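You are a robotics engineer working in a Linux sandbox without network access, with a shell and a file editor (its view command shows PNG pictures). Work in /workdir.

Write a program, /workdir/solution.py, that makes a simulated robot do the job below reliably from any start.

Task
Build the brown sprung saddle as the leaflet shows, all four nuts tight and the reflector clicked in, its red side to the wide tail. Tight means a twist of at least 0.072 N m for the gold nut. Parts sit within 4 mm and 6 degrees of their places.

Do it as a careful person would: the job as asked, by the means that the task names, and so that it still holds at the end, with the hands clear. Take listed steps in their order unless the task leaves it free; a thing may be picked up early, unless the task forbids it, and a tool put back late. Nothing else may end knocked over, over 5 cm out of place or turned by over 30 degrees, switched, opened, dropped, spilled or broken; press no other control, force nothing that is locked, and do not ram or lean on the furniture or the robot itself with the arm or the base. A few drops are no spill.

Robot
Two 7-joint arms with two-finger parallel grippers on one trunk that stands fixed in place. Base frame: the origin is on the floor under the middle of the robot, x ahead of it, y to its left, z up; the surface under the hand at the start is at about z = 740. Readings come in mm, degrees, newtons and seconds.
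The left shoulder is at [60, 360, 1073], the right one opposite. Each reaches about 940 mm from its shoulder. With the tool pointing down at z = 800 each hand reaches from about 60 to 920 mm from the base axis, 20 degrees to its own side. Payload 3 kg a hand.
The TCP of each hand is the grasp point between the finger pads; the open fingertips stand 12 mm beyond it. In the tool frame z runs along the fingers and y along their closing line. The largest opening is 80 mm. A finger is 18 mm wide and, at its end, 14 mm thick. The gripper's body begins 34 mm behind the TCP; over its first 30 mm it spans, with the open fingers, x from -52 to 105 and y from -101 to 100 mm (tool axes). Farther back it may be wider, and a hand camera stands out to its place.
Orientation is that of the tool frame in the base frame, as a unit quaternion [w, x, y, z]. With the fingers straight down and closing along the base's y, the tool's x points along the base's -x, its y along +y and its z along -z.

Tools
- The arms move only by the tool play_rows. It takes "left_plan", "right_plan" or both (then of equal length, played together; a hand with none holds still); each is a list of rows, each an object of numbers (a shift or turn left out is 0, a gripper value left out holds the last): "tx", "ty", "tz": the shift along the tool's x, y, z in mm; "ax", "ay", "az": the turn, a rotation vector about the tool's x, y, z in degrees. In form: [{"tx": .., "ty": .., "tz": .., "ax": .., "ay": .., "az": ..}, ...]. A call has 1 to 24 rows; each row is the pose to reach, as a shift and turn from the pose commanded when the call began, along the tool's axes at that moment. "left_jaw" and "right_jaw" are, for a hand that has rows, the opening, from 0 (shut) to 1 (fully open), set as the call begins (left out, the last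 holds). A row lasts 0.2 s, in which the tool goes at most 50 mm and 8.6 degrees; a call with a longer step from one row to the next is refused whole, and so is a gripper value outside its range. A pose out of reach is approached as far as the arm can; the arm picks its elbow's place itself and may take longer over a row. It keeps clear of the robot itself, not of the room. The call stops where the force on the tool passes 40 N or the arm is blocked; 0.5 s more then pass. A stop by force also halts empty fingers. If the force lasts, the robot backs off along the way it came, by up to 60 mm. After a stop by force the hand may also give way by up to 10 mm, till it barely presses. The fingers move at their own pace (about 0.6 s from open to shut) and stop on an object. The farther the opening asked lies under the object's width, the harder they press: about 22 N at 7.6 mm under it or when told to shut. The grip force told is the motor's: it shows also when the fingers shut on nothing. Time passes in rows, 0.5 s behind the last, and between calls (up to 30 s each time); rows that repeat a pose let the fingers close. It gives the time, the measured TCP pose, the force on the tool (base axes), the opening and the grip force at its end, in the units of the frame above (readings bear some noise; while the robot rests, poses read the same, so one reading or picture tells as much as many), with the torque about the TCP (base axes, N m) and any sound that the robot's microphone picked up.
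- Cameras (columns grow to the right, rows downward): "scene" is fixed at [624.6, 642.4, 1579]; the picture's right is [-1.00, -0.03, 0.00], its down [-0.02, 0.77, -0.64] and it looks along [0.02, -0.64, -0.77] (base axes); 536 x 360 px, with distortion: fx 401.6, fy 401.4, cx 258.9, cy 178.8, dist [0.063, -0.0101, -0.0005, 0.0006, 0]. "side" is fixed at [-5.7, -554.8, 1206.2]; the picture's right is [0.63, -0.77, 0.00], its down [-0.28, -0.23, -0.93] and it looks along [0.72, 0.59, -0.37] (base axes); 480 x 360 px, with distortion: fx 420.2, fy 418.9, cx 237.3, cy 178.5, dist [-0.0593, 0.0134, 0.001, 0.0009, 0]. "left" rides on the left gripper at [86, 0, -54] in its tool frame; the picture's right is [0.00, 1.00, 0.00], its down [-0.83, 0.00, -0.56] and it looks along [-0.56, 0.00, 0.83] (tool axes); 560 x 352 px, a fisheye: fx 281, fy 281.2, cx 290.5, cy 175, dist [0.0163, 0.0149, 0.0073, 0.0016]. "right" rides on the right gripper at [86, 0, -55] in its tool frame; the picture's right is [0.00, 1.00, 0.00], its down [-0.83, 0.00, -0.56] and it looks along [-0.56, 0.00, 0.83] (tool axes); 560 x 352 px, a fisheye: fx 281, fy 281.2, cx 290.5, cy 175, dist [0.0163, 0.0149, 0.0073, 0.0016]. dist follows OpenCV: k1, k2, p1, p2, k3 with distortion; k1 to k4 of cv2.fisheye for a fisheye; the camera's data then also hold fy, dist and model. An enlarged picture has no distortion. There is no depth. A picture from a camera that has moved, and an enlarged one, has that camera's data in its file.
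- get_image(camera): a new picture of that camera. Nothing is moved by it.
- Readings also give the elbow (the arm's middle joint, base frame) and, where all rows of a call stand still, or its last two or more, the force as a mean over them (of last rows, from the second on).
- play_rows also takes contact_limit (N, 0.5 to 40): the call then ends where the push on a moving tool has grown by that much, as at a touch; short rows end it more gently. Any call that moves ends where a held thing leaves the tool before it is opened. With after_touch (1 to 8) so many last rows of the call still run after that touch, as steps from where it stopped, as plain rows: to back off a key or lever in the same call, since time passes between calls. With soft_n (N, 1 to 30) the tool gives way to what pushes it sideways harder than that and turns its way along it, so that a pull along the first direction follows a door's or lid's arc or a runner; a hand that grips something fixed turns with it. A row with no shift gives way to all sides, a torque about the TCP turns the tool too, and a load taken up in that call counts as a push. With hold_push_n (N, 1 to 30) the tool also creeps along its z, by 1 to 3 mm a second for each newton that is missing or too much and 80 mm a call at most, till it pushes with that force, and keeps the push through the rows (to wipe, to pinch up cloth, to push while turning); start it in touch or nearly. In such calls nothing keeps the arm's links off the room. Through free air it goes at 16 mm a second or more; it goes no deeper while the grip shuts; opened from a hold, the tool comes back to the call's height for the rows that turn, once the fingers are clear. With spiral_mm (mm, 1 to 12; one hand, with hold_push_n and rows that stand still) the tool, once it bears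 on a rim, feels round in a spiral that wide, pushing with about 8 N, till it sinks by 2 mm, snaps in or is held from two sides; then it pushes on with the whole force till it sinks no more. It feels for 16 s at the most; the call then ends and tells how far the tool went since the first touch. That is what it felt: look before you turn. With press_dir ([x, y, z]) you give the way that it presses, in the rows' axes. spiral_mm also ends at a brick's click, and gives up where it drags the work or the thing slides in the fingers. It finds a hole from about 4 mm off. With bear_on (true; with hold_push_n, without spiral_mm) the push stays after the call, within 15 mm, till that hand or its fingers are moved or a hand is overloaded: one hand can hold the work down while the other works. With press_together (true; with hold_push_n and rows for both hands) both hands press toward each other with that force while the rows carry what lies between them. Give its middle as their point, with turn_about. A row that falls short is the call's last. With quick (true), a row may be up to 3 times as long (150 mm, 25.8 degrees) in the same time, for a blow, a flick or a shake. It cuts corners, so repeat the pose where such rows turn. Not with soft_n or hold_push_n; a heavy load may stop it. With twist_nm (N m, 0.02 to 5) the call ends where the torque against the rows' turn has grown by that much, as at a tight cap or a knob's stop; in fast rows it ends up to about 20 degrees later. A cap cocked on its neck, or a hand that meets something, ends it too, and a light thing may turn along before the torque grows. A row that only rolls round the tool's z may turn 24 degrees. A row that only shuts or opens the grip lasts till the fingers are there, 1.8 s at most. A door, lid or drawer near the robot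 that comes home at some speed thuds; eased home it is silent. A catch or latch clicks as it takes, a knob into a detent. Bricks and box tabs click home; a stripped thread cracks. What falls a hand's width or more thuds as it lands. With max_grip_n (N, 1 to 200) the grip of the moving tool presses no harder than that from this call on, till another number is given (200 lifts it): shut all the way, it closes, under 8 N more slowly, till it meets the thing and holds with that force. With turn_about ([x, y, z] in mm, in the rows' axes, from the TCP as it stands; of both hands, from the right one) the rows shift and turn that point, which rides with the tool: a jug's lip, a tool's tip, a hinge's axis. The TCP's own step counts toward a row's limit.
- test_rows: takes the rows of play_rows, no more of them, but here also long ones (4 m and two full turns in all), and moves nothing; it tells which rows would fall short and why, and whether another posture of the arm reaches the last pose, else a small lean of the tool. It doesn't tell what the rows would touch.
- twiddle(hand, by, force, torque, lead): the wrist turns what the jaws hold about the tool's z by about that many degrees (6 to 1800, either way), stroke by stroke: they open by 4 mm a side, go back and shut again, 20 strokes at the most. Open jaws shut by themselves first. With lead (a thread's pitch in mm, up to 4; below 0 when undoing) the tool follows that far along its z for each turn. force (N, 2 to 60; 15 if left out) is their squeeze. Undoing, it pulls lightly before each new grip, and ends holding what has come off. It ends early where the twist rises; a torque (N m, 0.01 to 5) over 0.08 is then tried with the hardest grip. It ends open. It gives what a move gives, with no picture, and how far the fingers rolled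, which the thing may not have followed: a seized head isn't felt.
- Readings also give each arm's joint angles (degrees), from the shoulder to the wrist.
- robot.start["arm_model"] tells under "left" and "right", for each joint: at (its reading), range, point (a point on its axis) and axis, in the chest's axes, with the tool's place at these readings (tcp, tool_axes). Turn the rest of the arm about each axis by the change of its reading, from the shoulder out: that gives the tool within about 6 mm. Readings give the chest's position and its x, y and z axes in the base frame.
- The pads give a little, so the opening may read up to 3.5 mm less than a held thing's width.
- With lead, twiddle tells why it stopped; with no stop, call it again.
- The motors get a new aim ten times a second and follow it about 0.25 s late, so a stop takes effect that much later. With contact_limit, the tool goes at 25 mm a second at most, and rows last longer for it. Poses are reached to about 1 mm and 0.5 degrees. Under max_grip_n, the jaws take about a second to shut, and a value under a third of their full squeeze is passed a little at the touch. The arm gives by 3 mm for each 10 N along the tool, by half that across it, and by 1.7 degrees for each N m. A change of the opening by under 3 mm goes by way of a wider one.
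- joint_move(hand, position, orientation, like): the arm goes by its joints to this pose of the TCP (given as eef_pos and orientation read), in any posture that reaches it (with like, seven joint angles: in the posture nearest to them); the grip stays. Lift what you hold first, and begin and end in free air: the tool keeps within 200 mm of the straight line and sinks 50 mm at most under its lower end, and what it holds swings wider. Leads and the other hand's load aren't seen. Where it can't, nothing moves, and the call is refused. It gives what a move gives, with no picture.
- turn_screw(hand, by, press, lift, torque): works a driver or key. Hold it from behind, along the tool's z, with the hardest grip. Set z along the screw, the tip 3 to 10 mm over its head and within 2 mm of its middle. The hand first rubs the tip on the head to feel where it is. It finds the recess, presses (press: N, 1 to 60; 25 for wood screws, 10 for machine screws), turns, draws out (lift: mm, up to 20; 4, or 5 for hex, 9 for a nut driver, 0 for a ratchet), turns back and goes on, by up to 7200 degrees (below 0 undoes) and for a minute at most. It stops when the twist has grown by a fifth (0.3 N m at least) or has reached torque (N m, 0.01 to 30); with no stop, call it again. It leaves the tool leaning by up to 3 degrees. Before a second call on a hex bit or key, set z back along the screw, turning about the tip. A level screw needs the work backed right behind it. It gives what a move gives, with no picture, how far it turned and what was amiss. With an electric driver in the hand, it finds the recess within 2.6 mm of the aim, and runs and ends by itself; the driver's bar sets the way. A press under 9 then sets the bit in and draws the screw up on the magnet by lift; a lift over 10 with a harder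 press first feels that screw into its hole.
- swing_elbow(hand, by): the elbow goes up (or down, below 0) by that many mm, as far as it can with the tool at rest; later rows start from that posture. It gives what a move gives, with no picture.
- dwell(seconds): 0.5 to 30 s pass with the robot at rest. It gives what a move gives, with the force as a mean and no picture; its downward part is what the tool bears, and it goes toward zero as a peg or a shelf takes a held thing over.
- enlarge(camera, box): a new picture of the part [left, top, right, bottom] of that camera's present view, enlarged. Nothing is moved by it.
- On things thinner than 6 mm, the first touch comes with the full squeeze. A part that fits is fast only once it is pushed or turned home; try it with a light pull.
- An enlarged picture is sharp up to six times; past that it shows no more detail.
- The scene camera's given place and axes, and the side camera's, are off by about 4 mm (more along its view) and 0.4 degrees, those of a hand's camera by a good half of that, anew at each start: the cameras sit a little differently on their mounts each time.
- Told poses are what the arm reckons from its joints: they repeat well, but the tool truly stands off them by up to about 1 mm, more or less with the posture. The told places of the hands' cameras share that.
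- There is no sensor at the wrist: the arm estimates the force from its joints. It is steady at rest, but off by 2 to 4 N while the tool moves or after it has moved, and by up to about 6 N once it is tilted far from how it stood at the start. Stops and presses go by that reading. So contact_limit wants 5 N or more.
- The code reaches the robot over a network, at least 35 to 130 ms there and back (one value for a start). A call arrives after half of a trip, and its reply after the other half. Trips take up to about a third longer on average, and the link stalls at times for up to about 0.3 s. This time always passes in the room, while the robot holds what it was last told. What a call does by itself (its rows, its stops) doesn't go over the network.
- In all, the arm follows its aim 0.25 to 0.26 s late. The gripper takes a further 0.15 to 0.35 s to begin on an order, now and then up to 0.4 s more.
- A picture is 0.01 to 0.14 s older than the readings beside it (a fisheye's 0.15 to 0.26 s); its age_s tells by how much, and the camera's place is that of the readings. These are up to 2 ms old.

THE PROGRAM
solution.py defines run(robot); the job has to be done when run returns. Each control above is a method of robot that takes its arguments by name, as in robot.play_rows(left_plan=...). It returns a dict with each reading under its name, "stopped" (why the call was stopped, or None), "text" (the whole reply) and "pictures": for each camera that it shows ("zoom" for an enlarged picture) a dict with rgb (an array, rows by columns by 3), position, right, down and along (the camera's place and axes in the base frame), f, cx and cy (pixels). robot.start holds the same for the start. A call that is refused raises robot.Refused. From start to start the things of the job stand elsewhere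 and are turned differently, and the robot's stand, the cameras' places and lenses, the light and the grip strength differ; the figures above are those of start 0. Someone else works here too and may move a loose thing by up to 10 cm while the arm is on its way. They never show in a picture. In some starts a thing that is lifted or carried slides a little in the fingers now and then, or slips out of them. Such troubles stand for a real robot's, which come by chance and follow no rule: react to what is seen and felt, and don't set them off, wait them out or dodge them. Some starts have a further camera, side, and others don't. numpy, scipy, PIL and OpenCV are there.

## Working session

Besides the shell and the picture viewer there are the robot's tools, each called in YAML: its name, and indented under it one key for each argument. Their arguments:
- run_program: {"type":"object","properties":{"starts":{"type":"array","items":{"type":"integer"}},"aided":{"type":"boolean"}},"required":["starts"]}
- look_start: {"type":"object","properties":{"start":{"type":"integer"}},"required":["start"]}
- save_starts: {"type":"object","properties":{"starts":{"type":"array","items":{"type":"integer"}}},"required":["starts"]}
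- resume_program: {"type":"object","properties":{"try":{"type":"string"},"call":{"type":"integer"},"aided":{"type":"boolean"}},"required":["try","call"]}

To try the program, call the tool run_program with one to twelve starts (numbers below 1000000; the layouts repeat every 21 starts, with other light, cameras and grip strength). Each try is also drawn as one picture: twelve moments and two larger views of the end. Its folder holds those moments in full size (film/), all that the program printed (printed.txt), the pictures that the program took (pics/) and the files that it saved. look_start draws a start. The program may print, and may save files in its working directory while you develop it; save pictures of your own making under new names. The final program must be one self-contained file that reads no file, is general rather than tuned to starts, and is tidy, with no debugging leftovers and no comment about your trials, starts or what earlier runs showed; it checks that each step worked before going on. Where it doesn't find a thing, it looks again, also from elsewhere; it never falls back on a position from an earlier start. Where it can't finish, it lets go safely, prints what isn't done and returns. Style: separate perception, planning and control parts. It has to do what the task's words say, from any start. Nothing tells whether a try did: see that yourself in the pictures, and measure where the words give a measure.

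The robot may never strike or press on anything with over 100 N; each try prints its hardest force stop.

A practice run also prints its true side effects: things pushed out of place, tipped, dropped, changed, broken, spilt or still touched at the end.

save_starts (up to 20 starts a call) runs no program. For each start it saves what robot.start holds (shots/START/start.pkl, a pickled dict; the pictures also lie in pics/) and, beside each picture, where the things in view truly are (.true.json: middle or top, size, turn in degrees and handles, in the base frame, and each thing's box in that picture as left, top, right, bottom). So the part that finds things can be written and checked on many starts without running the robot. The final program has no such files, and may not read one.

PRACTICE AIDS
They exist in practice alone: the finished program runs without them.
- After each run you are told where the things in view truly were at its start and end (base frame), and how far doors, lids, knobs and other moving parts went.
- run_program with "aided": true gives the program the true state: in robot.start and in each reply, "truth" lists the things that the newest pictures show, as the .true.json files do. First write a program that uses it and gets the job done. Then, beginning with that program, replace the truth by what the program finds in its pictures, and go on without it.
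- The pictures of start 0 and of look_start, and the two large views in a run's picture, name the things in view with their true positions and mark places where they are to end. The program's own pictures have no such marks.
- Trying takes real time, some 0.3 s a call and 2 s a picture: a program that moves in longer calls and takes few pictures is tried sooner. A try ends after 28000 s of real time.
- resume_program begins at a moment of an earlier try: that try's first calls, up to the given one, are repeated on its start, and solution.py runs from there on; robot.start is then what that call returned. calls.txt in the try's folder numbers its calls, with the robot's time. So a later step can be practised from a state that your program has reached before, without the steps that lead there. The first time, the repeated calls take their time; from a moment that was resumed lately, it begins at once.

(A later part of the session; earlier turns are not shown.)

```bash
cd /workdir; cat src/26_find.py
```

```text
class Chart:
    """The views laid over a piece of the ground: how yellow, dark, shiny and red each place looks."""

    HEIGHT, CELL = 14.0, 2

    def __init__(self, views, ground, centre, half, screens):
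        self.corner = np.round(centre[:2] - half)
        points = np.zeros((4 * int(half[0] / 2), 4 * int(half[1] / 2), 3))
        points[..., :2] = np.moveaxis(np.indices(points.shape[:2]), 0, -1) + self.corner
        points[..., 2] = ground.under(points) + self.HEIGHT
        self.points, coarse = points[1::self.CELL, 1::self.CELL], points[2::4, 2::4]
        sums, self.weight = dict.fromkeys((YELLOW, DARK, GLINT, RED), 0), np.zeros(self.points.shape[:2], np.float32)
        for view in views:
            seen = view.sees(coarse.reshape(-1, 3), screens).reshape(coarse.shape[:2]).astype(np.uint8)
            steep = unit(view.eye - coarse)[..., 2] ** 6 * view.f[0] / np.linalg.norm(view.eye - coarse, axis=-1)
            weight = cv2.resize(cv2.erode(seen, disc(1)) * steep, self.weight.shape[::-1], interpolation=cv2.INTER_NEAREST)
            pixels = cv2.resize(view.pixels(self.points.reshape(-1, 3)).reshape(*weight.shape, 2), points.shape[1::-1])
            blur = max(0.5, 0.4 * view.f[0] / (view.eye[2] - points[0, 0, 2]))
            self.weight += weight
            for look, amount in self._looks(view.sample(pixels, blur)).items():
                sums[look] = sums[look] + weight * amount
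        self.looks = {look: (total / np.maximum(self.weight, 1e-6)).astype(np.float32) for look, total in sums.items()}

    def _looks(self, rgb):
        def shrunk(values):
            return cv2.resize(values, self.weight.shape[::-1], interpolation=cv2.INTER_AREA)

        light = np.log(rgb[..., 1] + 15)
        yellow = shrunk(np.clip((yellowness(rgb) - 0.26) / 0.15, 0, 1))
        dark = np.clip((cv2.morphologyEx(shrunk(light), cv2.MORPH_BLACKHAT, disc(13)) - 0.3) / 0.35, 0, 1)
        tinted = np.clip((np.abs(rgb[..., 0] - rgb[..., 2]) / (rgb[..., 0] + rgb[..., 2] + 20) - 0.15) / 0.1, 0, 1)
        ridges = np.clip(cv2.morphologyEx(light, cv2.MORPH_TOPHAT, disc(3)) / 0.3 - 0.2, 0, 1)
        shine = cv2.dilate(shrunk(ridges), disc(1)) * (1 - cv2.dilate(shrunk(tinted), disc(1)))
        red = shrunk(np.clip((redness(rgb) - 0.12) / 0.1, 0, 1)) * (1 - yellow)
        return {YELLOW: yellow, DARK: dark, GLINT: shine, RED: red}

    def erase(self, things, margin, looks=(YELLOW, DARK, GLINT)):
        """Wipes out what the things themselves put on the chart."""
        blank = Relief(self.corner, np.zeros(np.array(self.weight.shape) * self.CELL))
        covered = blank.with_things(things).under(self.points, margin) > 0
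        for look in looks:
            self.looks[look][covered] = 0

    def peaks(self, look, stencils, apart, least, most):
        """The best matches of the stencils: the place of each, and its score for every stencil."""
        scores = np.array([cv2.filter2D(self.looks[look], -1, s, borderType=cv2.BORDER_CONSTANT) for s in stencils])
        best, found = scores.max(0) * (self.weight > 0), []
        while len(found) < most and best.max() > least:
            i, j = np.unravel_index(best.argmax(), best.shape)
            found.append((self.points[i, j] - self.HEIGHT * UP, scores[:, i, j]))
            cv2.circle(best, (int(j), int(i)), int(apart / self.CELL), 0, -1)
        return found


def stencil(inside, band):
    """A filter that gives the mean over the cells inside, less the mean over a band round them."""
    inside = inside.astype(np.uint8)
    around = cv2.dilate(inside, disc(band + 1)) - cv2.dilate(inside, disc(1))
    return (inside / inside.sum() - around / around.sum()).astype(np.float32)


def top_view(shape, at):
    """Which cells of a chart the shape covers when it stands at the chart's middle."""
    half = 2 * int(0.5 * np.linalg.norm(shape.corners(), axis=1).max() + 8)
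    return Relief(np.full(2, -half), np.full((2 * half + 1,) * 2, -99.0)).with_things([(shape, at)]).heights[::2, ::2] > -99


@functools.lru_cache(maxsize=None)
def lies_of(kind):
    """The ways in which a kind may lie, as (number of its rest, pose, stencil)."""
    lies = [(k, spin(turn) @ rest) for k, rest in enumerate(kind.rests)
            for turn in range(0, 360, 15 if not kind.turns else 30 if abs(rest[2, 2]) < 0.5 else 360)]
    return [(k, lie, stencil(top_view(kind.bulk, lie), 3)) for k, lie in lies]


def best_views(views, point, screens, most=3):
    """The views that show a point best, from different places."""
    probes = point + np.vstack([ring(12, 10, 6), 15 * UP])
    worth = [view.sees(probes, screens).mean() ** 2 * view.f[0] / np.linalg.norm(view.eye - point) for view in views]
    chosen = []
    for k in np.argsort(worth)[::-1]:
        if worth[k] > 0.1 * max(worth) and all(np.linalg.norm(views[k].eye - other.eye) > 15 for other in chosen):
            chosen.append(views[k])
    return chosen[:most]


def fit_part(kind, guess, views, screens, shift, tilt, turn):
    """Fits a part that may be off the guess by about so many mm and degrees."""
    shift = np.broadcast_to(shift, 3)
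    reach = 2.4 * max(shift.max(), np.radians(max(tilt, 0 if kind.turns else turn)) * kind.radius / 2)
    fit = fit_shape(kind.shape, guess, views, [*shift, tilt, tilt, turn], reach, screens, kind.tolerance)
    return Part(kind, fit.at, fit.support * min(1.0, fit.count / 40))


def guesses(kind, place, scores):
    """The poses worth trying for a kind whose stencils scored so at a place."""
    lies, found = lies_of(kind), []
    for rest in range(len(kind.rests)):
        ranked = sorted((k for k, lie in enumerate(lies) if lie[0] == rest), key=lambda k: -scores[k])
        if scores[ranked[0]] > (0.85 if kind is RAIL else 0.5) * scores.max():
            found += [shifted(lies[ranked[0]][1], place) @ variant for variant in kind.variants(rest)]
    return found


def identify(kinds, place, scores, views, screens):
    """The part among the kinds that best explains the views of a place."""
    tries = [fit_part(kind, guess, views, screens, (4, 4, 5), kind.wobble, kind.whirl)
             for kind, score in zip(kinds, scores) for guess in guesses(kind, place, score)]
    tries.sort(key=lambda part: -part.support)
    tries += [fit_part(part.kind, part.at, views, screens, 2, part.kind.wobble / 2, part.kind.whirl / 2) for part in tries[:3]]
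    return max(tries, key=lambda part: part.support)


def spot_parts(scene, views, centre, half):
    """The loose parts that the views show within a rectangle, and the chart that they were found on."""
    built = [(part.kind.bulk, scene.saddle @ part.at) for part in scene.fitted]
    screens = scene.furniture()[1:] + built
    chart = Chart(views, scene.ground, centre, np.asarray(half), screens + [(WORK_BOARD, scene.board), (STUDS_SHAPE, scene.saddle)])
    chart.erase(built, 6)
    chart.erase([(Shape(6).wire(RIM.wires[:, :3], 12), scene.saddle), (STUDS_SHAPE, scene.saddle)], 2, (DARK, GLINT))
    found = []
    for group in ([LARGE_CAP, SMALL_CAP], [RAIL], [WIDE_SPRING, SLIM_SPRING], [NUT], [REFLECTOR]):
        kinds = [kind for kind in group if scene.missing(kind)]
        if not kinds:
            continue
        stencils = [[lie[2] for lie in lies_of(kind)] for kind in kinds]
        most = sum(scene.missing(kind) for kind in kinds) + 4
        for place, scores in chart.peaks(kinds[0].look, sum(stencils, []), 1.8 * kinds[0].radius, kinds[0].faintest, most):
            near = best_views(views, place, screens)
            if not near:
                continue
            place[2] = (place[2] + scene.fixtures.under(place, 4)) / 2 if kinds != [NUT] else scene.fixtures.under(place, 8)
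            part = identify(kinds, place, np.split(scores, len(kinds)), near, screens + [(p.kind.bulk, p.at) for p in found])
            part.score = scores.max()
            if part.support > part.kind.doubtful and all(distance(part.at, other.at) > 14 for other in found):
                found.append(part)
                chart.erase([(part.kind.bulk, part.at)], 9)
    return found, chart


def find_saddle(views, table):
    """The saddle's pose by its brown rim, or None."""
    ground = Relief(np.array([200, -500]), np.full((900, 1000), table - TABLE - 6))
    chart = Chart(views, ground, np.array([650, 0]), np.array([400, 450]), ())
    turns = [spin(turn) for turn in range(0, 360, 15)]
    rim = Shape(6).wire(RIM.wires[:, :3], 10)
    fits = []
    for place, scores in chart.peaks(RED, [stencil(top_view(rim, turn), 5) for turn in turns], 60, 0.1, 2):
        for flip in (spin(0), spin(180)):
            guess = pose([*place[:2], table - TABLE]) @ turns[scores.argmax()] @ flip
            fits.append(fit_shape(RIM, guess, views, [10, 10, 4, 0.3, 0.3, 8], 30, tolerance=2))
    best = max(fits, key=lambda fit: fit.support, default=None)
    return best.at if best and best.support > 0.2 else None


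def find_leaflet(views, board):
    """The leaflet's pose, searched for beyond the saddle, or None."""
    starts = itertools.product((200, 260, 320), (-120, -40, 40, 120), (-12, 12))
    fits = [fit_shape(LEAFLET, board @ pose((x, y, TABLE), (0, 0, turn)), views, [25, 30, 2, 0.3, 0.3, 7], 60,
                      [(SHELL, board)], 2) for x, y, turn in starts]
    best = max(fits, key=lambda fit: fit.support)
    return best.at if best.support > 0.3 else None


def find_mount(views):
    """The camera's true pose on the hand, from views of the open fingers told in the tool's frame."""
    fit = fit_shape(pads_shape(WIDEST), pose(MOUNT[:3, 3]), views, [2.5, 2.5, 2.5, 0.2, 0.2, 0.2], 8, tolerance=0.12)
    return Fit(pose(MOUNT[:3, 3]) @ inverse(fit.at) @ MOUNT, fit.support, fit.count)


def fit_saddle(scene, views, shift, rise, turn, screens=()):
    """The saddle's pose by its studs and socket, from where it was last seen."""
    screens = [(SHELL, scene.saddle), *scene.parts(), *screens]
    return fit_shape(STUDS_SHAPE, scene.saddle, views, [shift, shift, rise, 0.05, 0.05, turn], 2.5 * shift, screens)


def fit_held(held, views):
    """The pose of the part in the fingers, from views told in the tool's frame."""
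    kind = held.kind

    def fitted(guess, shift, swivel):
        freedom = [shift, 0.3, shift, 0.7, swivel, 0.7]
        fit = fit_shape(kind.shape, guess, views, freedom, 2.5 * shift, tolerance=kind.tolerance)
        return Part(kind, fit.at, fit.support)

    near = fitted(held.at, 1.5, 2)
    slid = max((fitted(pose(turn=(0, swivel, 0)) @ held.at, 4, 6) for swivel in (-14, 0, 14)), key=lambda part: part.support)
    slid = fitted(slid.at, 1.5, 2)
    return slid if slid.support > 1.15 * near.support else near
```

```bash
cd /workdir; cat src/30_plan.py
```

```text
# ======================================================================================================================
# Planning
# ======================================================================================================================

GAPE = 12.0  # how much wider than a part the fingers open round it
CRUISE = 12.0  # the room that a travelling hand keeps under itself
NEVER = 1e3  # the cost of what cannot be done


def raised(T, by):
    return shifted(T, by * UP)


class Reach:
    """Which tool poses suit one arm."""

    LONGEST, HAND, OFFSET, TURN = 712.0, 206.8, 88.0, 145.0

    def __init__(self, shoulder):
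        self.shoulder = shoulder
        self.side = np.sign(shoulder[1])

    def wrist(self, tools):
        axes = tools[..., :3, 2]
        tops = tools[..., :3, 3] - self.HAND * axes
        inward = self.shoulder - tops
        return tops + self.OFFSET * unit(inward - axes * (inward * axes).sum(-1, keepdims=True))

    def stretch(self, tools):
        return np.linalg.norm(self.wrist(tools) - self.shoulder, axis=-1)

    def turn(self, tools):
        """The tool's turn about the vertical: the middle of the wrist's range there, and how far it is from that."""
        A, out = tools @ DOWN, self.wrist(tools) - self.shoulder
        middle = np.degrees(np.arctan2(out[..., 1], out[..., 0])) - 45 * self.side
        return middle, wrapped(np.degrees(np.arctan2(A[..., 1, 0] - A[..., 0, 1], A[..., 0, 0] + A[..., 1, 1])) - middle)

    def strain(self, tools):
        stretch, turn = self.stretch(tools), np.abs(self.turn(tools)[1])
        cost = (np.maximum(stretch - 685, 0) / 15) ** 2 + (np.maximum(turn - 100, 0) / 35) ** 2
        return np.where((stretch > self.LONGEST) | (turn > self.TURN), NEVER, cost)

    def effort(self, start, tools):
        """The cost of turning the hand from the start to each pose."""
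        return np.abs(sum(self.turn(tools)) - sum(self.turn(start))) / 120

    def pulled_in(self, tool, longest=LONGEST):
        """The pose, moved toward the shoulder as far as it takes to reach it."""
        for _ in range(3):
            inward = unit((self.shoulder - self.wrist(tool)) * (1, 1, 0))
            tool = shifted(tool, inward * max(0.0, self.stretch(tool) - longest))
        return tool

    def path(self, start, goal, step, turn_step=8.0):
        """Poses along a straight line, turning the way that keeps the wrist within its range."""
        turns = [sum(self.turn(T)) for T in (start, goal)]
        leans = [rotvec(T @ DOWN @ spin(-turn)) for T, turn in zip((start, goal), turns)]
        swept = np.hypot(turns[1] - turns[0], np.linalg.norm(leans[1] - leans[0]))
        count = max(1, int(np.ceil(max(distance(start, goal) / step, swept / turn_step))))
        while True:
            poses = [pose(start[:3, 3] + s * (goal - start)[:3, 3], leans[0] + s * (leans[1] - leans[0]))
                     @ spin(turns[0] + s * (turns[1] - turns[0])) @ DOWN for s in np.linspace(0, 1, count + 1)]
            if all(np.linalg.norm(rotvec(inverse(a) @ b)) < turn_step + 0.3 for a, b in zip(poses, poses[1:])):
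                return poses[1:]
            count += 1


def skin(corners, spacing):
    """Points over the faces of a six-sided body, given as two rectangles of four corners."""
    grid = np.reshape(corners, (2, 2, 2, 3))
    for axis in range(3):
        count = int(np.ceil(np.linalg.norm(np.diff(grid, axis=axis), axis=-1).max() / spacing)) + 1
        grid = np.linspace(grid.take(0, axis), grid.take(1, axis), count, axis=axis)
    outer = np.ones(grid.shape[:3], bool)
    outer[1:-1, 1:-1, 1:-1] = False
    return grid[outer]


@functools.lru_cache(maxsize=None)
def hand_points(inner, outer):
    """Points on the pads, and on the rest of the hand, for fingers that sweep between two openings."""
    pad, shank = finger_blocks(inner, outer)
    pad, shank = skin(pad, 4.5), skin(shank, 9)
    return (np.vstack([pad, pad * (1, -1, 1)]),
            np.vstack([shank, shank * (1, -1, 1)] + [skin(body, 12) for body in PALM]))


def gap_under(tools, points, relief, within):
    placed = np.float32(points) @ np.float32(tools[:, :3, :3]).swapaxes(1, 2) + np.float32(tools[:, None, :3, 3])
    return (placed[..., 2] - relief.under(placed, within)).min(1)


def headroom(reach, tools, relief, inner, outer, berth=0, held=None):
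    """How far each tool pose could sink before the hand, what it holds or the forearm came too near anything."""
    tools = np.reshape(tools, (-1, 4, 4))
    pads, rest = hand_points(round(inner), round(outer))
    gaps = [gap_under(tools, pads, relief, 2 + berth) - 1, gap_under(tools, rest, relief, 5 + berth) - 3]
    if held is not None:
        gaps.append(gap_under(tools, carry(held.at, held.kind.bulk.corners()), relief, 5 + berth) - 2)
    wrists, underside = reach.wrist(tools), np.vstack([-UP, ring(0.75, -0.66, 6)])
    balls = [(tools[:, :3, 3] - back * tools[:, :3, 2], radius) for back, radius in ((150, 62), (reach.HAND, 58))]
    balls += [(wrists + length * unit(reach.shoulder - wrists), 58) for length in (0, 70, 140, 210)]
    for centres, radius in balls:
        points = centres[:, None] + radius * underside
        gaps.append((points[..., 2] - relief.under(points, 20)).min(1))
    return np.min(gaps, axis=0)


def lacking(arm, tools, relief):
    """How much higher each pose has to be for the arm to travel there."""
    return CRUISE - headroom(arm.reach, tools, relief, arm.width if arm.held else 0, WIDEST, 4, arm.held)


def aloft(arm, tool, relief, at_least=0.0):
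    """The lowest pose over this one that the arm may travel to."""
    return raised(tool, max(at_least, lacking(arm, tool, relief)[0] + 0.5))


def plan_route(arm, goal, relief):
    """The corners of a free way to the goal: up as far as needed, across and down."""
    poses = np.array([arm.aim] + arm.reach.path(arm.aim, goal, 8, 4))
    lacks = lacking(arm, poses, relief)
    if lacks.max() < 2:
        return [goal]
    level = (poses[:, 2, 3] + lacks).max() + 8
    corners = [arm.reach.pulled_in(raised(T, level - T[2, 3]), 716) for T in (arm.aim, goal) if T[2, 3] < level]
    return corners + [goal]


def pose_costs(arm, tools, widths, relief, shunned=()):
    """The cost of standing at each tool pose round a part of that width, with room to open the fingers."""
    widths = np.broadcast_to(widths, len(tools))
    costs = arm.reach.strain(tools) + arm.reach.effort(arm.aim, tools)
    costs += NEVER * ((tools[:, 2, 2] > -0.6) | (np.abs(tools[:, 2, 1]) > 0.22)) + 12 * np.abs(tools[:, 2, 1])
    for width in np.unique(widths):
        for berth, cost in ((0, NEVER), (2, 1.5), (4, 0.7)):
            open_ = np.flatnonzero((costs < NEVER) & (widths == width))
            if len(open_):
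                costs[open_] += cost * (headroom(arm.reach, tools[open_], relief, width + 2, width + GAPE, berth) < 0)
    for failed in shunned:
        alike = np.einsum("nij,ij->n", tools[:, :3, :3], failed[:3, :3]) > 2.8
        costs += 5 * (alike & (np.linalg.norm(tools[:, :3, 3] - failed[:3, 3], axis=1) < 25))
    return costs


def setting_costs(arm, kind, place, relief):
    """For each grip of a kind, the cost of setting the part down at a place with it."""
    costs = pose_costs(arm, place @ kind.grips, kind.widths, relief)
    return np.tile(costs.reshape(kind.turns, -1).min(0), kind.turns) if kind.turns else costs


class Pick:
    """A way to pick a part up, for its seat or else for a spare place on the board."""

    def __init__(self, arm, at, grip, width, cost, spare):
        self.arm, self.at, self.grip, self.width, self.cost, self.spare = arm, at, grip, width, cost, spare


def spare_places(scene, kind, relief, most=6):
    """Free places on the board where a part of this kind can stand, the roomiest first."""
    level = scene.board[2, 3] + BOARD
    room = cv2.distanceTransform((np.abs(relief.heights - level) < 3).astype(np.uint8), cv2.DIST_L2, 3)
    places = []
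    while len(places) < most and room.max() > kind.radius + 12:
        i, j = np.unravel_index(room.argmax(), room.shape)
        places.append(pose([*(relief.corner + (i, j)), level]) @ kind.rests[0])
        cv2.circle(room, (int(j), int(i)), 70, 0, -1)
    return places


def plan_pick(arms, scene, part, seat, shunned):
    """The cheapest way to pick the part up so that it can go on to its seat, at once or after a regrip; or None."""
    kind, relief = part.kind, scene.relief(without=part)
    seating = {arm: setting_costs(arm, kind, scene.saddle @ seat, relief) for arm in arms}
    taking = [(arm, at, kind.costs + 1.5 * arm.parked + pose_costs(arm, at @ kind.grips, kind.widths, relief, shunned))
              for arm in arms for at in kind.aliases(part.at)]
    taking = [(arm, at, costs) for arm, at, costs in taking if costs.min() < NEVER]

    def cheapest(onward, spare):
        picks = [Pick(arm, at, kind.grips[k], kind.widths[k], total[k], spare) for arm, at, costs in taking
                 for total in [costs + onward(arm)] for k in [total.argmin()]]
        return min(picks, key=lambda pick: pick.cost)

    if not taking:
        return None
    best = cheapest(lambda arm: seating[arm] + kind.costs, None)
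    for spare in spare_places(scene, kind, relief) if best.cost > 9 else ():
        second = min((2 * kind.costs + pose_costs(arm, spare @ kind.grips, kind.widths, relief) + seating[arm]).min()
                     for arm in arms)
        pick = cheapest(lambda arm: setting_costs(arm, kind, spare, relief) + second + 2, spare)
        best = min(best, pick, key=lambda pick: pick.cost)
    return best if best.cost < NEVER else None


def plan_setting(arm, place, relief, any_turn, sweep=0):
    """The turn of the held part, about its axis, with which to set it down at a place; or None.

    With a sweep, the hand is to have room for turning the part on by so many degrees.
    """
    turns = np.arange(0, 360, 10) if any_turn else np.zeros(1)
    tools = np.array([place @ spin(turn) @ inverse(arm.held.at) for turn in turns])
    costs = pose_costs(arm, tools, arm.width + 1, relief)
    for k in range(1, sweep // 10 + 1):
        costs = costs + np.minimum(np.roll(pose_costs(arm, tools, arm.width + 1, relief), k), 3) / 2
    return spin(turns[costs.argmin()]) if costs.min() < NEVER else None


def hidden_share(eyes, points, relief):
    """For each eye, the share of the points that the relief hides from it."""
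    rays = points + (eyes[:, None] - points) * np.linspace(0.08, 0.9, 40)[:, None, None, None]
    return (relief.under(rays) > rays[..., 2]).any(0).mean(1)


def plan_vantage(arm, target, radius, relief, shunned=()):
    """Two poses side by side from which the hand's camera sees the target well, and their cost."""
    sideways = np.cross(unit((target - arm.reach.shoulder) * (1, 1, 0)), UP)
    options = list(itertools.product(range(0, 360, 20), (0, 15, 30), (105, 140, 180, 230), (-45, 0, 45)))
    pairs = np.array([[pose(target, lean * sideways) @ spin(turn) @ DOWN @ pose((0, aside + half, -depth))
                       for half in (-50, 50)] for turn, lean, depth, aside in options])
    costs = np.array([lean / 12 + depth / 50 + abs(aside) / 60 for _, lean, depth, aside in options])
    probes = target + np.vstack([ring(radius, 0, 6), 0 * UP])
    for tools in pairs.swapaxes(0, 1):
        costs += arm.reach.strain(tools) / 2 + arm.reach.effort(arm.aim, tools) / 2 + NEVER * (lacking(arm, tools, relief) > 0)
        costs += 6 * hidden_share((tools @ MOUNT)[:, :3, 3], probes, relief)
        for used in shunned:
            costs += 2 * (np.linalg.norm((tools @ MOUNT)[:, :3, 3] - (used @ MOUNT)[:3, 3], axis=1) < 70)
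    return sorted(pairs[costs.argmin()], key=lambda tool: distance(tool, arm.aim)), costs.min()


class Strokes:
    """A run of equal strokes that turn a nut clockwise from a first tool pose."""

    def __init__(self, arm, start, sweep, upright, cost):
        self.arm, self.start, self.sweep, self.upright, self.cost = arm, start, sweep, upright, cost


def plan_strokes(arms, nut, relief, descent):
    """The best strokes for a nut on its stud, with room for it to come down by the descent; or None."""
    turns, options = np.arange(0, -360, -5), []
    for arm, lean, (height, shallow) in itertools.product(arms, (0, 7, -7, 14, -14, 21, -21), ((-1.5, 0), (0, 1.2))):
        tools = np.array([nut @ grip_pose(turn, lean, height, 0) for turn in turns])
        costs = arm.reach.strain(tools) + NEVER * (headroom(arm.reach, tools, relief, 14, 21) < descent)
        for first, sweep in itertools.product(range(0, len(turns), 12), (60, 120, 180)):
            worst = np.roll(costs, -first)[:sweep // 5 + 1].max()
            cost = worst + 240 / sweep + shallow + abs(lean) / 5 + 2 * arm.parked + arm.reach.effort(arm.aim, tools[first]) / 3
            options.append(Strokes(arm, tools[first], sweep, lean == 0, cost))
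    best = min(options, key=lambda strokes: strokes.cost)
    return best if best.cost < NEVER else None


def survey_poses(reach, board, round_):
    """Poses from which one arm looks over its half of the work place; each round looks from elsewhere."""
    rounds = [[(-190, 230, 210, 0), (-60, 250, 210, 0), (70, 210, 210, 0)],
              [(120, 70, 230, 80), (110, 300, 200, 80), (-110, 320, 200, 80), (-120, 40, 230, 80)],
              [(-230, 60, 250, 0), (-150, 400, 230, 0), (60, 400, 230, 0), (130, 60, 260, 0)]]
    return [reach.pulled_in(board @ pose((x, reach.side * y, z), (0, 0, -reach.side * turn)) @ DOWN, 700)
            for x, y, z, turn in rounds[round_ % len(rounds)]]
```

```bash
cd /workdir; cat dev/lib.py dev/base.py dev/mech4.py dev/mech5.py dev/chk.py dev/leaf.py; cat dev/collect.py
```

```text
import glob,sys,os
sys.path.insert(0,os.path.dirname(__file__))
for _f in sorted(glob.glob('/workdir/src/*.py')): exec(compile(open(_f).read(),_f,'exec'))
from mont import mont
from data import load
np.set_printoptions(precision=2,suppress=True,linewidth=170)
def told(pic): return pose(pic['position'],np.c_[pic['right'],pic['down'],pic['along']])
def overlay(view,items,screens=(),scale=1):
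    im=cv2.resize(view.rgb[:,:,::-1],None,fx=scale,fy=scale,interpolation=cv2.INTER_CUBIC)
    for shape,at in items:
        P,_,_,K=shape.contour(carry(inverse(at),view.eye))
        if not len(P): continue
        P=carry(at,P); s=view.sees(P,screens)
        for (u,v),k in zip((view.pixels(P[s])+.5)*scale-.5,K[s]):
            cv2.circle(im,(int(u*16),int(v*16)),14,[(0,255,0),(255,0,255),(0,255,255),(255,255,0),(0,0,255),(0,0,255)][k],-1,cv2.LINE_AA,4)
    return im
NAMES={'wide coil spring':WIDE_SPRING,'slim coil spring':SLIM_SPRING,'large spring cap':LARGE_CAP,'small spring cap':SMALL_CAP,'rail frame':RAIL,'gold nut':NUT,'tail reflector':REFLECTOR}
def judge(p,T,c=np.zeros(3)):
    at=p.at[:3,3]+(p.at[:3,:3]@[-2.5,0,6] if p.kind is RAIL else 0)
    T=[t for t in T if t['name'] in NAMES]
    t=min(T,key=lambda t:np.linalg.norm(at-t['centre'])); e=at-t['centre']; tilt=angle(p.at[:3,2],UP)
    if p.kind.look==GLINT: tilt=min(tilt,180-tilt)
    ok='FALSE' if np.linalg.norm(e)>15 else 'KIND' if NAMES[t['name']] is not p.kind else 'POSE' if np.linalg.norm(e)>3.5 or abs(tilt-(min(t['tilt'],180-t['tilt']) if p.kind.look==GLINT else t['tilt']))>8 else 'ok'
    y=''
    if p.kind in (RAIL,REFLECTOR,NUT) and ok!='FALSE' and tilt<45:
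        y=wrapped(heading(p.at[:3,0])-t['yaw']-90,60 if p.kind is NUT else 360); ok=ok if abs(y)<8 else 'YAW'; y=f'dyaw {y:.1f}'
    return ok,t,f"{ok:5s} {p.kind.name:11s} sup {p.support:.2f} sc {getattr(p,'score',0):.2f} at {(p.at[:3,3]-c).round()} "+('' if ok=='FALSE' else f"err {e.round(1)} tilt {tilt:.0f}/{t['tilt']} {y}")
import numpy as np, cv2, pickle
from scipy.spatial.transform import Rotation as Rot

def quat_R(q):
    return Rot.from_quat([q[1], q[2], q[3], q[0]]).as_matrix()
def R_quat(R):
    q = Rot.from_matrix(R).as_quat()
    return [float(q[3]), float(q[0]), float(q[1]), float(q[2])]
DOWN = np.array([[-1.,0,0],[0,1,0],[0,0,-1]])
def Rz(d): return Rot.from_euler('z', d, degrees=True).as_matrix()
def Ry(d): return Rot.from_euler('y', d, degrees=True).as_matrix()
def Rx(d): return Rot.from_euler('x', d, degrees=True).as_matrix()

class Arm:
    def __init__(s, robot, hand):
        s.robot=robot; s.hand=hand
        s.last=robot.start
        s.p=np.array(robot.start[hand+'_eef_pos'],float); s.R=quat_R(robot.start[hand+'_orientation'])
    def sync(s, r):
        s.last=r
        s.p=np.array(r[s.hand+'_eef_pos'],float); s.R=quat_R(r[s.hand+'_orientation'])
    def rows(s,p,R,step=45,astep=8,nmin=1):
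        d=s.R.T@(np.array(p,float)-s.p); rv=Rot.from_matrix(s.R.T@R).as_rotvec(degrees=True)
        n=max(nmin,int(np.ceil(np.linalg.norm(d)/step)),int(np.ceil(np.linalg.norm(rv)/astep)))
        return [dict(zip(('tx','ty','tz','ax','ay','az'),map(float,np.r_[d,rv]*(i+1)/n))) for i in range(n)]
    def go(s,p,R=None,jaw=None,step=45,**kw):
        R=s.R if R is None else R
        for _ in range(4):
            rows=s.rows(p,R,step)
            a={s.hand+'_plan':rows[:24]}
            if jaw is not None: a[s.hand+'_jaw']=jaw
            r=s.robot.play_rows(**a,**kw); s.sync(r)
            if len(rows)<=24 or r['stopped']: break
        return r

def project(pic, P):
    P=np.atleast_2d(np.asarray(P,float))-pic['position']
    c=np.c_[P@pic['right'],P@pic['down'],P@pic['along']]
    fy=pic.get('fy',pic['f'])
    m=pic.get('model')
    if m=='fisheye':
        r=np.hypot(c[:,0],c[:,1]); th=np.arctan2(r,c[:,2]); k=pic['dist']
        td=th*(1+k[0]*th**2+k[1]*th**4+k[2]*th**6+k[3]*th**8)
        x=c[:,0]*td/np.maximum(r,1e-9); y=c[:,1]*td/np.maximum(r,1e-9)
    else:
        x=c[:,0]/c[:,2]; y=c[:,1]/c[:,2]
        if m=='radial':
            k=pic['dist']; r2=x*x+y*y; g=1+k[0]*r2+k[1]*r2**2+k[4]*r2**3
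            x,y=x*g+2*k[2]*x*y+k[3]*(r2+2*x*x), y*g+k[2]*(r2+2*y*y)+2*k[3]*x*y
    return np.c_[pic['cx']+pic['f']*x,pic['cy']+fy*y]

def zoom_at(robot,cam,pic,P,rad):
    uv=project(pic,P)[0]; d=np.linalg.norm(np.array(P)-pic['position']); h=max(pic['f']*rad/d,10)
    H,W=pic['rgb'].shape[:2]
    box=[max(0,uv[0]-h),max(0,uv[1]-h),min(W,uv[0]+h),min(H,uv[1]+h)]
    r=robot.enlarge(camera=cam,box=[int(round(b)) for b in box])
    print(P,box,r['text'],r['pictures']['zoom']['rgb'].shape, r['pictures']['zoom']['f'])
    return r['pictures']['zoom']

LOG=[]
def snap(robot,hand,tag,P=None,rad=None,box=None,cam=None):
    cam=cam or hand
    if P is None and box is None:
        r=robot.get_image(camera=cam); pic=r['pictures'][cam]
    else:
        if box is None:
            r=robot.get_image(camera=cam); pic=r['pictures'][cam]
            uv=project(pic,P)[0]; d=np.linalg.norm(np.array(P)-pic['position']); h=max(pic['f']*rad/d,10)
            H,W=pic['rgb'].shape[:2]
            box=[int(round(b)) for b in (max(0,uv[0]-h),max(0,uv[1]-h),min(W,uv[0]+h),min(H,uv[1]+h))]
        r=robot.enlarge(camera=cam,box=box); pic=r['pictures']['zoom']
    LOG.append(dict(tag=tag,hand=hand,pic=pic,r={k:v for k,v in r.items() if k!='pictures'},box=box))
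    return pic
def dump(name='log.pkl'):
    pickle.dump(LOG,open(name,'wb'))

np.set_printoptions(precision=1,suppress=True,linewidth=160)
def say(tag,r,hand):
    extra=[l for l in r['text'].split('\n') if not l.startswith(('stops so far','left_','right_','chest','time','left joints','right joints'))]
    print(tag,'t',r.get('time'),r.get(hand+'_eef_pos'),'F',r.get(hand+'_contact_force'),'T',r.get(hand+'_torque'),'w',r.get(hand+'_gripper_width'),'g',r.get(hand+'_grip_force'),[e[:(60 if 'as was asked' in e else 330)] for e in extra])
def truth(robot,name=None,cam='scene'):
    r=robot.get_image(camera=cam)
    T=[t for t in r['truth'] if name is None or name in t['name']]
    for t in T: print('   ',t['name'],t['centre'],t['yaw'],t['tilt'],t['foot_top_z'],{k:v for k,v in t.items() if k not in('name','centre','yaw','tilt','foot_top_z','size')} or '')
    return T
def jaw(A,v,n=5,**kw):
    r=A.robot.play_rows(**{A.hand+'_plan':[{}]*n,A.hand+'_jaw':v},**kw); A.last=r; return r
def goc(A,p,R=None,**kw):
    """go, keeping the commanded pose as the reference"""
    R=A.R if R is None else R
    r=A.go(p,R,**kw)
    return r

def ray(pic,uv):
    uv=np.atleast_2d(np.asarray(uv,float))
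    assert pic.get('model') is None
    d=np.c_[(uv[:,0]-pic['cx'])/pic['f'],(uv[:,1]-pic['cy'])/pic['f'],np.ones(len(uv))]
    return d@np.array([pic['right'],pic['down'],pic['along']])
def hit(pic,uv,p0,n):
    d=ray(pic,uv); n=np.asarray(n,float)
    t=((np.asarray(p0,float)-pic['position'])@n)/(d@n)
    return pic['position']+d*t[:,None]

Z=lambda p,z:np.array([p[0],p[1],z],float)
def pose(yaw,lean=0): return Rz(yaw)@DOWN@Ry(-lean)
def pick(A,src,zg,R,ztop=950,open_=0.8,**kw):
    h=A.hand
    if A.p[2]<ztop-1: A.go(Z(A.p,ztop))
    A.go(Z(src,ztop),R,jaw=open_); A.go(Z(src,zg+25),R); say('down',A.go(Z(src,zg),R,step=10),h)
    say('grip',jaw(A,0,**kw),h)
    A.go(Z(src,zg+20),R,step=10); A.go(Z(src,ztop),R)
def tru(robot,name,cam):
    return [t for t in robot.get_image(camera=cam)['truth'] if name in t['name']]
def studs(robot,cam):
    t=tru(robot,'brown saddle',cam)[0]; print('saddle',t['centre'],t['yaw'],t['tilt'])
    c=np.array(t['centre']); R=Rz(t['yaw']+90)
    return {k:c+R@[x,y,0] for k,(x,y) in dict(RL=(-60,55),RR=(-60,-55),NL=(58,33),NR=(58,-33),S=(-106.5,0),C=(-1,0)).items()}
def looks(robot,A,tag,dst,z,R,rad=60):
    for k,dy in enumerate((25,-25)):
        vgo(A,Z(dst,z)+R@[0,dy,0],R); zsnap(robot,A,f'{tag}#{k}',Z(dst,905),rad)
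def seat(robot,A,dst,R,ztop,zok,zlow):
    for off in ((0,0),(1.5,0),(-1.5,0),(0,1.5),(0,-1.5)):
        d=Z(dst,0)+[off[0],off[1],0]
        A.go(Z(d,ztop),R,step=15); r=A.go(Z(d,zlow),R,step=4,contact_limit=12); say(f'touch{off}',r,A.hand)
        if A.p[2]<zok: return True
        A.go(Z(A.p,ztop),R)
    return False

def run(robot):
    A=Arm(robot,'right'); h='right'
    def nutstate():
        T=robot.get_image(camera=h)['truth']; return [(t['centre'],t['yaw']) for t in T if (('nut' in t['name'] or 'refl' in t['name']) and t['centre'][2]>800) or 'brown' in t['name']]
    def roll(deg,step=24,lead=0,pre=0,jaw=None,**kw):
        n=int(np.ceil(abs(deg)/step)); rows=[{}]*pre+[dict(az=deg*(i+1)/n,tz=lead*deg/360*(i+1)/n) for i in range(n)]
        if jaw is not None: kw['right_jaw']=jaw
        r=robot.play_rows(right_plan=rows,**kw); A.sync(r); return r
    yaw=lambda:round(Rot.from_matrix(A.R@DOWN.T).as_rotvec(degrees=True)[2],1)
    try:
        dst=A.p.copy()
        A.go(Z(dst,915)); A.go(Z(dst,915),pose(-1)); A.go(Z(dst,903.5),pose(-1),step=4); jaw(A,0)
        r=roll(-14,7); print('back',yaw(),r['right_torque'],nutstate())
        for k in range(15):
            r=roll(5,2.5); print(k,yaw(),r['right_torque'],r['right_gripper_width'],nutstate() if k%2==0 else '',[l for l in r['text'].split('\n') if 'sound' in l or 'heard' in l])
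        jaw(A,.3); A.go(Z(A.p,950)); print(nutstate())
        A.go([410,-130,950],pose(104),jaw=1)
        for k,dy in enumerate((40,-40)):
            vgo(A,np.array([410,-150,900])+pose(104)@[0,dy,0],pose(104)); zsnap(robot,A,f'refl#{k}',[410,-130,772],50)
        pick(A,[410,-130],784,pose(104),ztop=950,open_=1)
        A.go([440,50,950],DOWN); dst=studs(robot,h)['S']
        for k,dy in enumerate((30,-30)):
            vgo(A,Z(dst,915)+[0,dy,0],DOWN); shot(robot,A,f'sock#{k}',[150,40,430,320])
        A.go(Z(dst,875),DOWN); print(nutstate())
        for lim in (10,18,28):
            r=A.go(Z(A.p,845),DOWN,step=3,contact_limit=lim); say(f'press{lim}',r,h); print(nutstate())
        shot(robot,A,'pressed',[150,40,430,320])
        r=A.go(A.p+[0,0,4],DOWN,step=1,contact_limit=6); say('pull',r,h); print(nutstate())
        jaw(A,1); A.go(Z(A.p,950)); print(nutstate())
        pick(A,[602,-140],778,pose(94),ztop=945,open_=.35)
        A.go([520,20,945],pose(20)); dst=studs(robot,h)['RR']
        A.go(Z(dst,918)); r=A.go(Z(dst,900),step=3,contact_limit=8); say('touch',r,h)
        for k in range(5):
            r=roll(120,24,1.25,pre=1 if k else 0,jaw=0); t=r['time']; T=r['right_torque']; w=r['right_gripper_width']
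            r=roll(-120,24,0,pre=1,jaw=.27); print('stroke',t,r['time'],T,w,r['right_gripper_width'],A.p,yaw(),nutstate())
    finally:
        for l in LOG: l['pic']['rgb']=cv2.imencode('.png',l['pic']['rgb'])[1]
        dump()
def tru(robot,name,cam):
    return [t for t in robot.get_image(camera=cam)['truth'] if name in t['name']]
def studs(robot,cam):
    t=tru(robot,'brown saddle',cam)[0]; print('saddle',t['centre'],t['yaw'],t['tilt'])
    c=np.array(t['centre']); R=Rz(t['yaw']+90)
    return {k:c+R@[x,y,0] for k,(x,y) in dict(RL=(-60,55),RR=(-60,-55),NL=(58,33),NR=(58,-33),S=(-106.5,0),C=(-1,0)).items()}
def looks(robot,A,tag,dst,z,R,rad=60):
    for k,dy in enumerate((25,-25)):
        vgo(A,Z(dst,z)+R@[0,dy,0],R); zsnap(robot,A,f'{tag}#{k}',Z(dst,905),rad)
def seat(robot,A,dst,R,ztop,zok,zlow):
    for off in ((0,0),(1.5,0),(-1.5,0),(0,1.5),(0,-1.5)):
        d=Z(dst,0)+[off[0],off[1],0]
        A.go(Z(d,ztop),R,step=15); r=A.go(Z(d,zlow),R,step=4,contact_limit=12); say(f'touch{off}',r,A.hand)
        if A.p[2]<zok: return True
        A.go(Z(A.p,ztop),R)
    return False

def run(robot):
    A=Arm(robot,'right'); h='right'
    def nutstate():
        T=robot.get_image(camera=h)['truth']; return [(t['centre'],t['yaw']) for t in T if (('nut' in t['name'] or 'refl' in t['name']) and t['centre'][2]>800) or 'brown' in t['name']]
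    def roll(deg,step=24,lead=0,pre=0,jaw=None,**kw):
        n=int(np.ceil(abs(deg)/step)); rows=[{}]*pre+[dict(az=deg*(i+1)/n,tz=lead*deg/360*(i+1)/n) for i in range(n)]
        if jaw is not None: kw['right_jaw']=jaw
        r=robot.play_rows(right_plan=rows,**kw); A.sync(r); return r
    yaw=lambda:round(Rot.from_matrix(A.R@DOWN.T).as_rotvec(degrees=True)[2],1)
    try:
        def nut():
            T=robot.get_image(camera=h)['truth']; n=[t for t in T if 'nut' in t['name'] and t['centre'][2]>800][0]; return n
        def regrip():
            n=nut(); y=(n['yaw']+90+45)%60-45
            jaw(A,.27,1); A.go(Z(A.p,903.5),pose(y)); jaw(A,0,1); return n['yaw']
        heard=lambda r:[l for l in r['text'].split('\n') if 'heard' in l]
        dst=A.p.copy()
        A.go(Z(dst,915)); A.go(Z(dst,915),pose(-61)); A.go(Z(dst,903.5),pose(-61),step=4); jaw(A,0)
        roll(-60,12); jaw(A,.27,1); roll(60,12); jaw(A,0,1); roll(-60,12)
        for tw in (.03,.05,.08,.05,.08,.08,.1,.1,.12,.14,.16,.2,.25,.3,.4,.5,.7):
            y0=regrip(); t0=yaw(); T0=A.last['right_torque'][2]
            r=roll(60,5,twist_nm=tw); print(tw,'nut',y0,'tool',t0,'->',yaw(),'Tz',T0,r['right_torque'][2],'w',r['right_gripper_width'],(r['stopped'] or '')[:60],nutstate(),heard(r))
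    finally:
        for l in LOG: l['pic']['rgb']=cv2.imencode('.png',l['pic']['rgb'])[1]
        dump()
import sys; sys.path.insert(0,'dev')
from dims import *
import time
LF={1:(246,44,-7.6),2:(240,68,-1.8),15:(217,2,2.6)}
for s in (1,2,15):
    D=dataset(f'runs/007_start{s}')
    T=[t for l in D for t in l['truth'] or []]
    c=[np.array(t['centre'][:2]+[830.]) for t in T if t['name']=='brown saddle'][0]
    sc=Scene(pose(c)); sc.leaflet=pose(c+[LF[s][0],LF[s][1],-90],(0,0,LF[s][2]))
    V=[View(l['view'].frame,l['pic'],[(hand_shape(80),l['tool'])]) for l in D if l['tag'] in ('surveyAz','surveyBz','surveyA','surveyB','surveyC')]
    t0=time.time(); F,ch=spot_parts(sc,V,c+[25,0,0],(240,420)); print('--',s,time.time()-t0)
    for p in F: print(judge(p,T,c)[2])
import sys; sys.path.insert(0,'dev')
from dims import *
import json,time
def leaflet(hw,L,slope,z0):
    d=np.array([np.cos(np.radians(slope)),0,np.sin(np.radians(slope))]); n=np.array([-d[2],0,d[0]])
    c=[np.array([0,y,z0])+d*l for y,l in ((hw,0),(-hw,0),(-hw,L),(hw,L))]
    return Shape(12).line(c,n,BRIGHT)
def start(s):
    S=pickle.load(open(f'shots/{s}/start.pkl','rb'))
    T=json.load(open(f'shots/{s}/pics/000_scene.true.json'))['things']
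    c=np.array([t['centre'] for t in T if 'saddle' in t['name']][0]); c[2]=740
    return {k:View(told(p),p) for k,p in S['pictures'].items()},c
if __name__=='__main__':
  ims=[];cases=[]
  p0=[208,300,60,7]
  for s in range(20):
    V,c=start(s); V=[V[k] for k in ('scene','side') if k in V]; t0=time.time()
    rs=[fit_shape(leaflet(*p0),pose(c+[x,y,0],(0,0,a)),V,[25,30,2,.3,.3,7],60,tolerance=2) for x in (220,280) for y in (-60,0,60) for a in (-10,10)]
    r=max(rs,key=lambda r:r.support); print(s,r.at[:3,3]-c,rotvec(r.at)[2].round(1),round(r.support,2),sum(distance(q.at,r.at)<8 for q in rs),round(time.time()-t0,1))
    cases.append((V,r.at))
    ims.append(overlay(V[0],[(leaflet(*p0),r.at)]))
  mont(ims[:12],'view/a.png',4,480)
  best=np.array(p0,float)
  def sc(p): return np.mean([fit_shape(leaflet(*p),a,V,[8,8,3,.4,.4,2],15,tolerance=1.5).support for V,a in cases])
  b=sc(best)
  for it in range(3):
    for k,st in enumerate((3,5,2,4)):
      for sg in (1,-1):
        q=best.copy(); q[k]+=sg*st; v=sc(q)
        if v>b: b,best=v,q
    print(best,b)

NOMC=np.array([85.6,0,-54.5]); NA=np.array([[0,1,0],[-0.826,0,-0.564],[-0.564,0,0.826]])
def vgo(A,p,R,jaw=None,settle=1):
    for _ in range(4):
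        rows=A.rows(p,R,48,8.4)
        last=len(rows)+settle<=24
        if last: rows=rows+[rows[-1]]*settle
        a={A.hand+'_plan':rows[:24]}
        if jaw is not None: a[A.hand+'_jaw']=jaw
        r=A.robot.play_rows(**a); A.sync(r)
        if last or r['stopped']: break
    return r
def zsnap(robot,A,tag,P,rad):
    fake=dict(position=A.p+A.R@NOMC,right=A.R@NA[0],down=A.R@NA[1],along=A.R@NA[2],f=281.,cx=290.5,cy=175.,dist=[.0163,.0149,.0073,.0016],model='fisheye')
    uv=project(fake,P)[0]; h=max(281*rad/np.linalg.norm(np.array(P)-fake['position']),40)
    box=[int(round(b)) for b in (max(0,uv[0]-h),max(0,uv[1]-h),min(560,uv[0]+h),min(352,uv[1]+h))]
    if box[2]-box[0]<20 or box[3]-box[1]<20: return
    shot(robot,A,tag,box)
def shot(robot,A,tag,box=None):
    r=robot.enlarge(camera=A.hand,box=box) if box else robot.get_image(camera=A.hand)
    pic=dict(r['pictures']['zoom' if box else A.hand])
    LOG.append(dict(tag=tag,hand=A.hand,pic=pic,pose=(A.p,A.R),w=A.last[A.hand+'_gripper_width'],truth=r.get('truth'),box=box))
def run(robot):
    arms={'left':Arm(robot,'left'),'right':Arm(robot,'right')}
    T=robot.start['truth']
    c=np.array([t['centre'] for t in T if t['name']=='brown saddle'][0]); c[2]=0
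    park={'left':[400,450,1100],'right':[400,-450,1100]}
    vgo(arms['right'],park['right'],DOWN,settle=0)
    for h,s in (('left',1),('right',-1)):
        A=arms[h]; S=np.array([60,360*s,0])
        def lim(p,reach=770):
            d=(np.array(p,float)-S)*[1,1,0]; n=np.linalg.norm(d)
            return np.array(p,float)-d*max(0,1-reach/n)
        vgo(A,c+[-170,s*230,1040],DOWN,jaw=1); shot(robot,A,'surveyA'); shot(robot,A,'surveyAz',[130,0,450,270]); shot(robot,A,'fingers',[140,220,440,352])
        vgo(A,lim(c+[40,s*230,1040]),DOWN); shot(robot,A,'surveyB'); shot(robot,A,'surveyBz',[130,0,450,270])
        vgo(A,c+[-230,s*300,900],DOWN,jaw=0,settle=3); shot(robot,A,'shut',[235,230,345,340])
        vgo(A,c+[-230,s*300,900],DOWN,jaw=1,settle=5); shot(robot,A,'fingerL',[140,230,250,340]); shot(robot,A,'fingerR',[330,230,440,340])
        vgo(A,c+[-230,s*300,1000],DOWN,settle=0)
        vgo(A,c+[-200,s*40,1040],DOWN); shot(robot,A,'surveyC')
        for k,d in enumerate(([-50,60,990],[-50,-60,990])):
            vgo(A,lim(c+d),DOWN); zsnap(robot,A,f'saddle{k}',c+[-20,0,865],105)
        vgo(A,lim(c+[0,s*20,990]),pose(-s*70)); zsnap(robot,A,'saddle2',c+[-20,0,865],105)
        vgo(A,lim(c+[60,s*260,1020]),pose(-s*70)); shot(robot,A,'surveyD')
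        T=robot.get_image(camera='scene')['truth']+robot.start['truth']
        seen=[]
        for t in T:
            P=np.array(t['centre']); n=t['name']
            if 'saddle' in n or any(n==m and np.linalg.norm(P-q)<8 for m,q in seen): continue
            seen.append((n,P))
            side=1 if P[1]-c[1]>0 else -1
            if side!=s or ('nut' in n and sum(m==n for m,q in seen)>2): continue
            away=np.degrees(np.arctan2(c[1]-P[1],c[0]-P[0]))
            yaw=float(np.clip(away,-75,75)) if np.linalg.norm((P-c)[:2])<230 else 0
            for k,dy in enumerate((60,-60)):
                vgo(A,lim(Z(P,930)+Rz(yaw)@[-20,dy,0]),pose(yaw)); zsnap(robot,A,f'{n}#{len(seen)}#{k}',P,100 if 'rail' in n else 50)
                if LOG[-1]['tag'].startswith(n): LOG[-1]['aim']=P
        vgo(A,Z(A.p,1000),A.R,settle=0); vgo(A,park[h],DOWN,settle=0)
    for l in LOG: l['pic']['rgb']=cv2.imencode('.png',l['pic']['rgb'])[1]
    dump()
```

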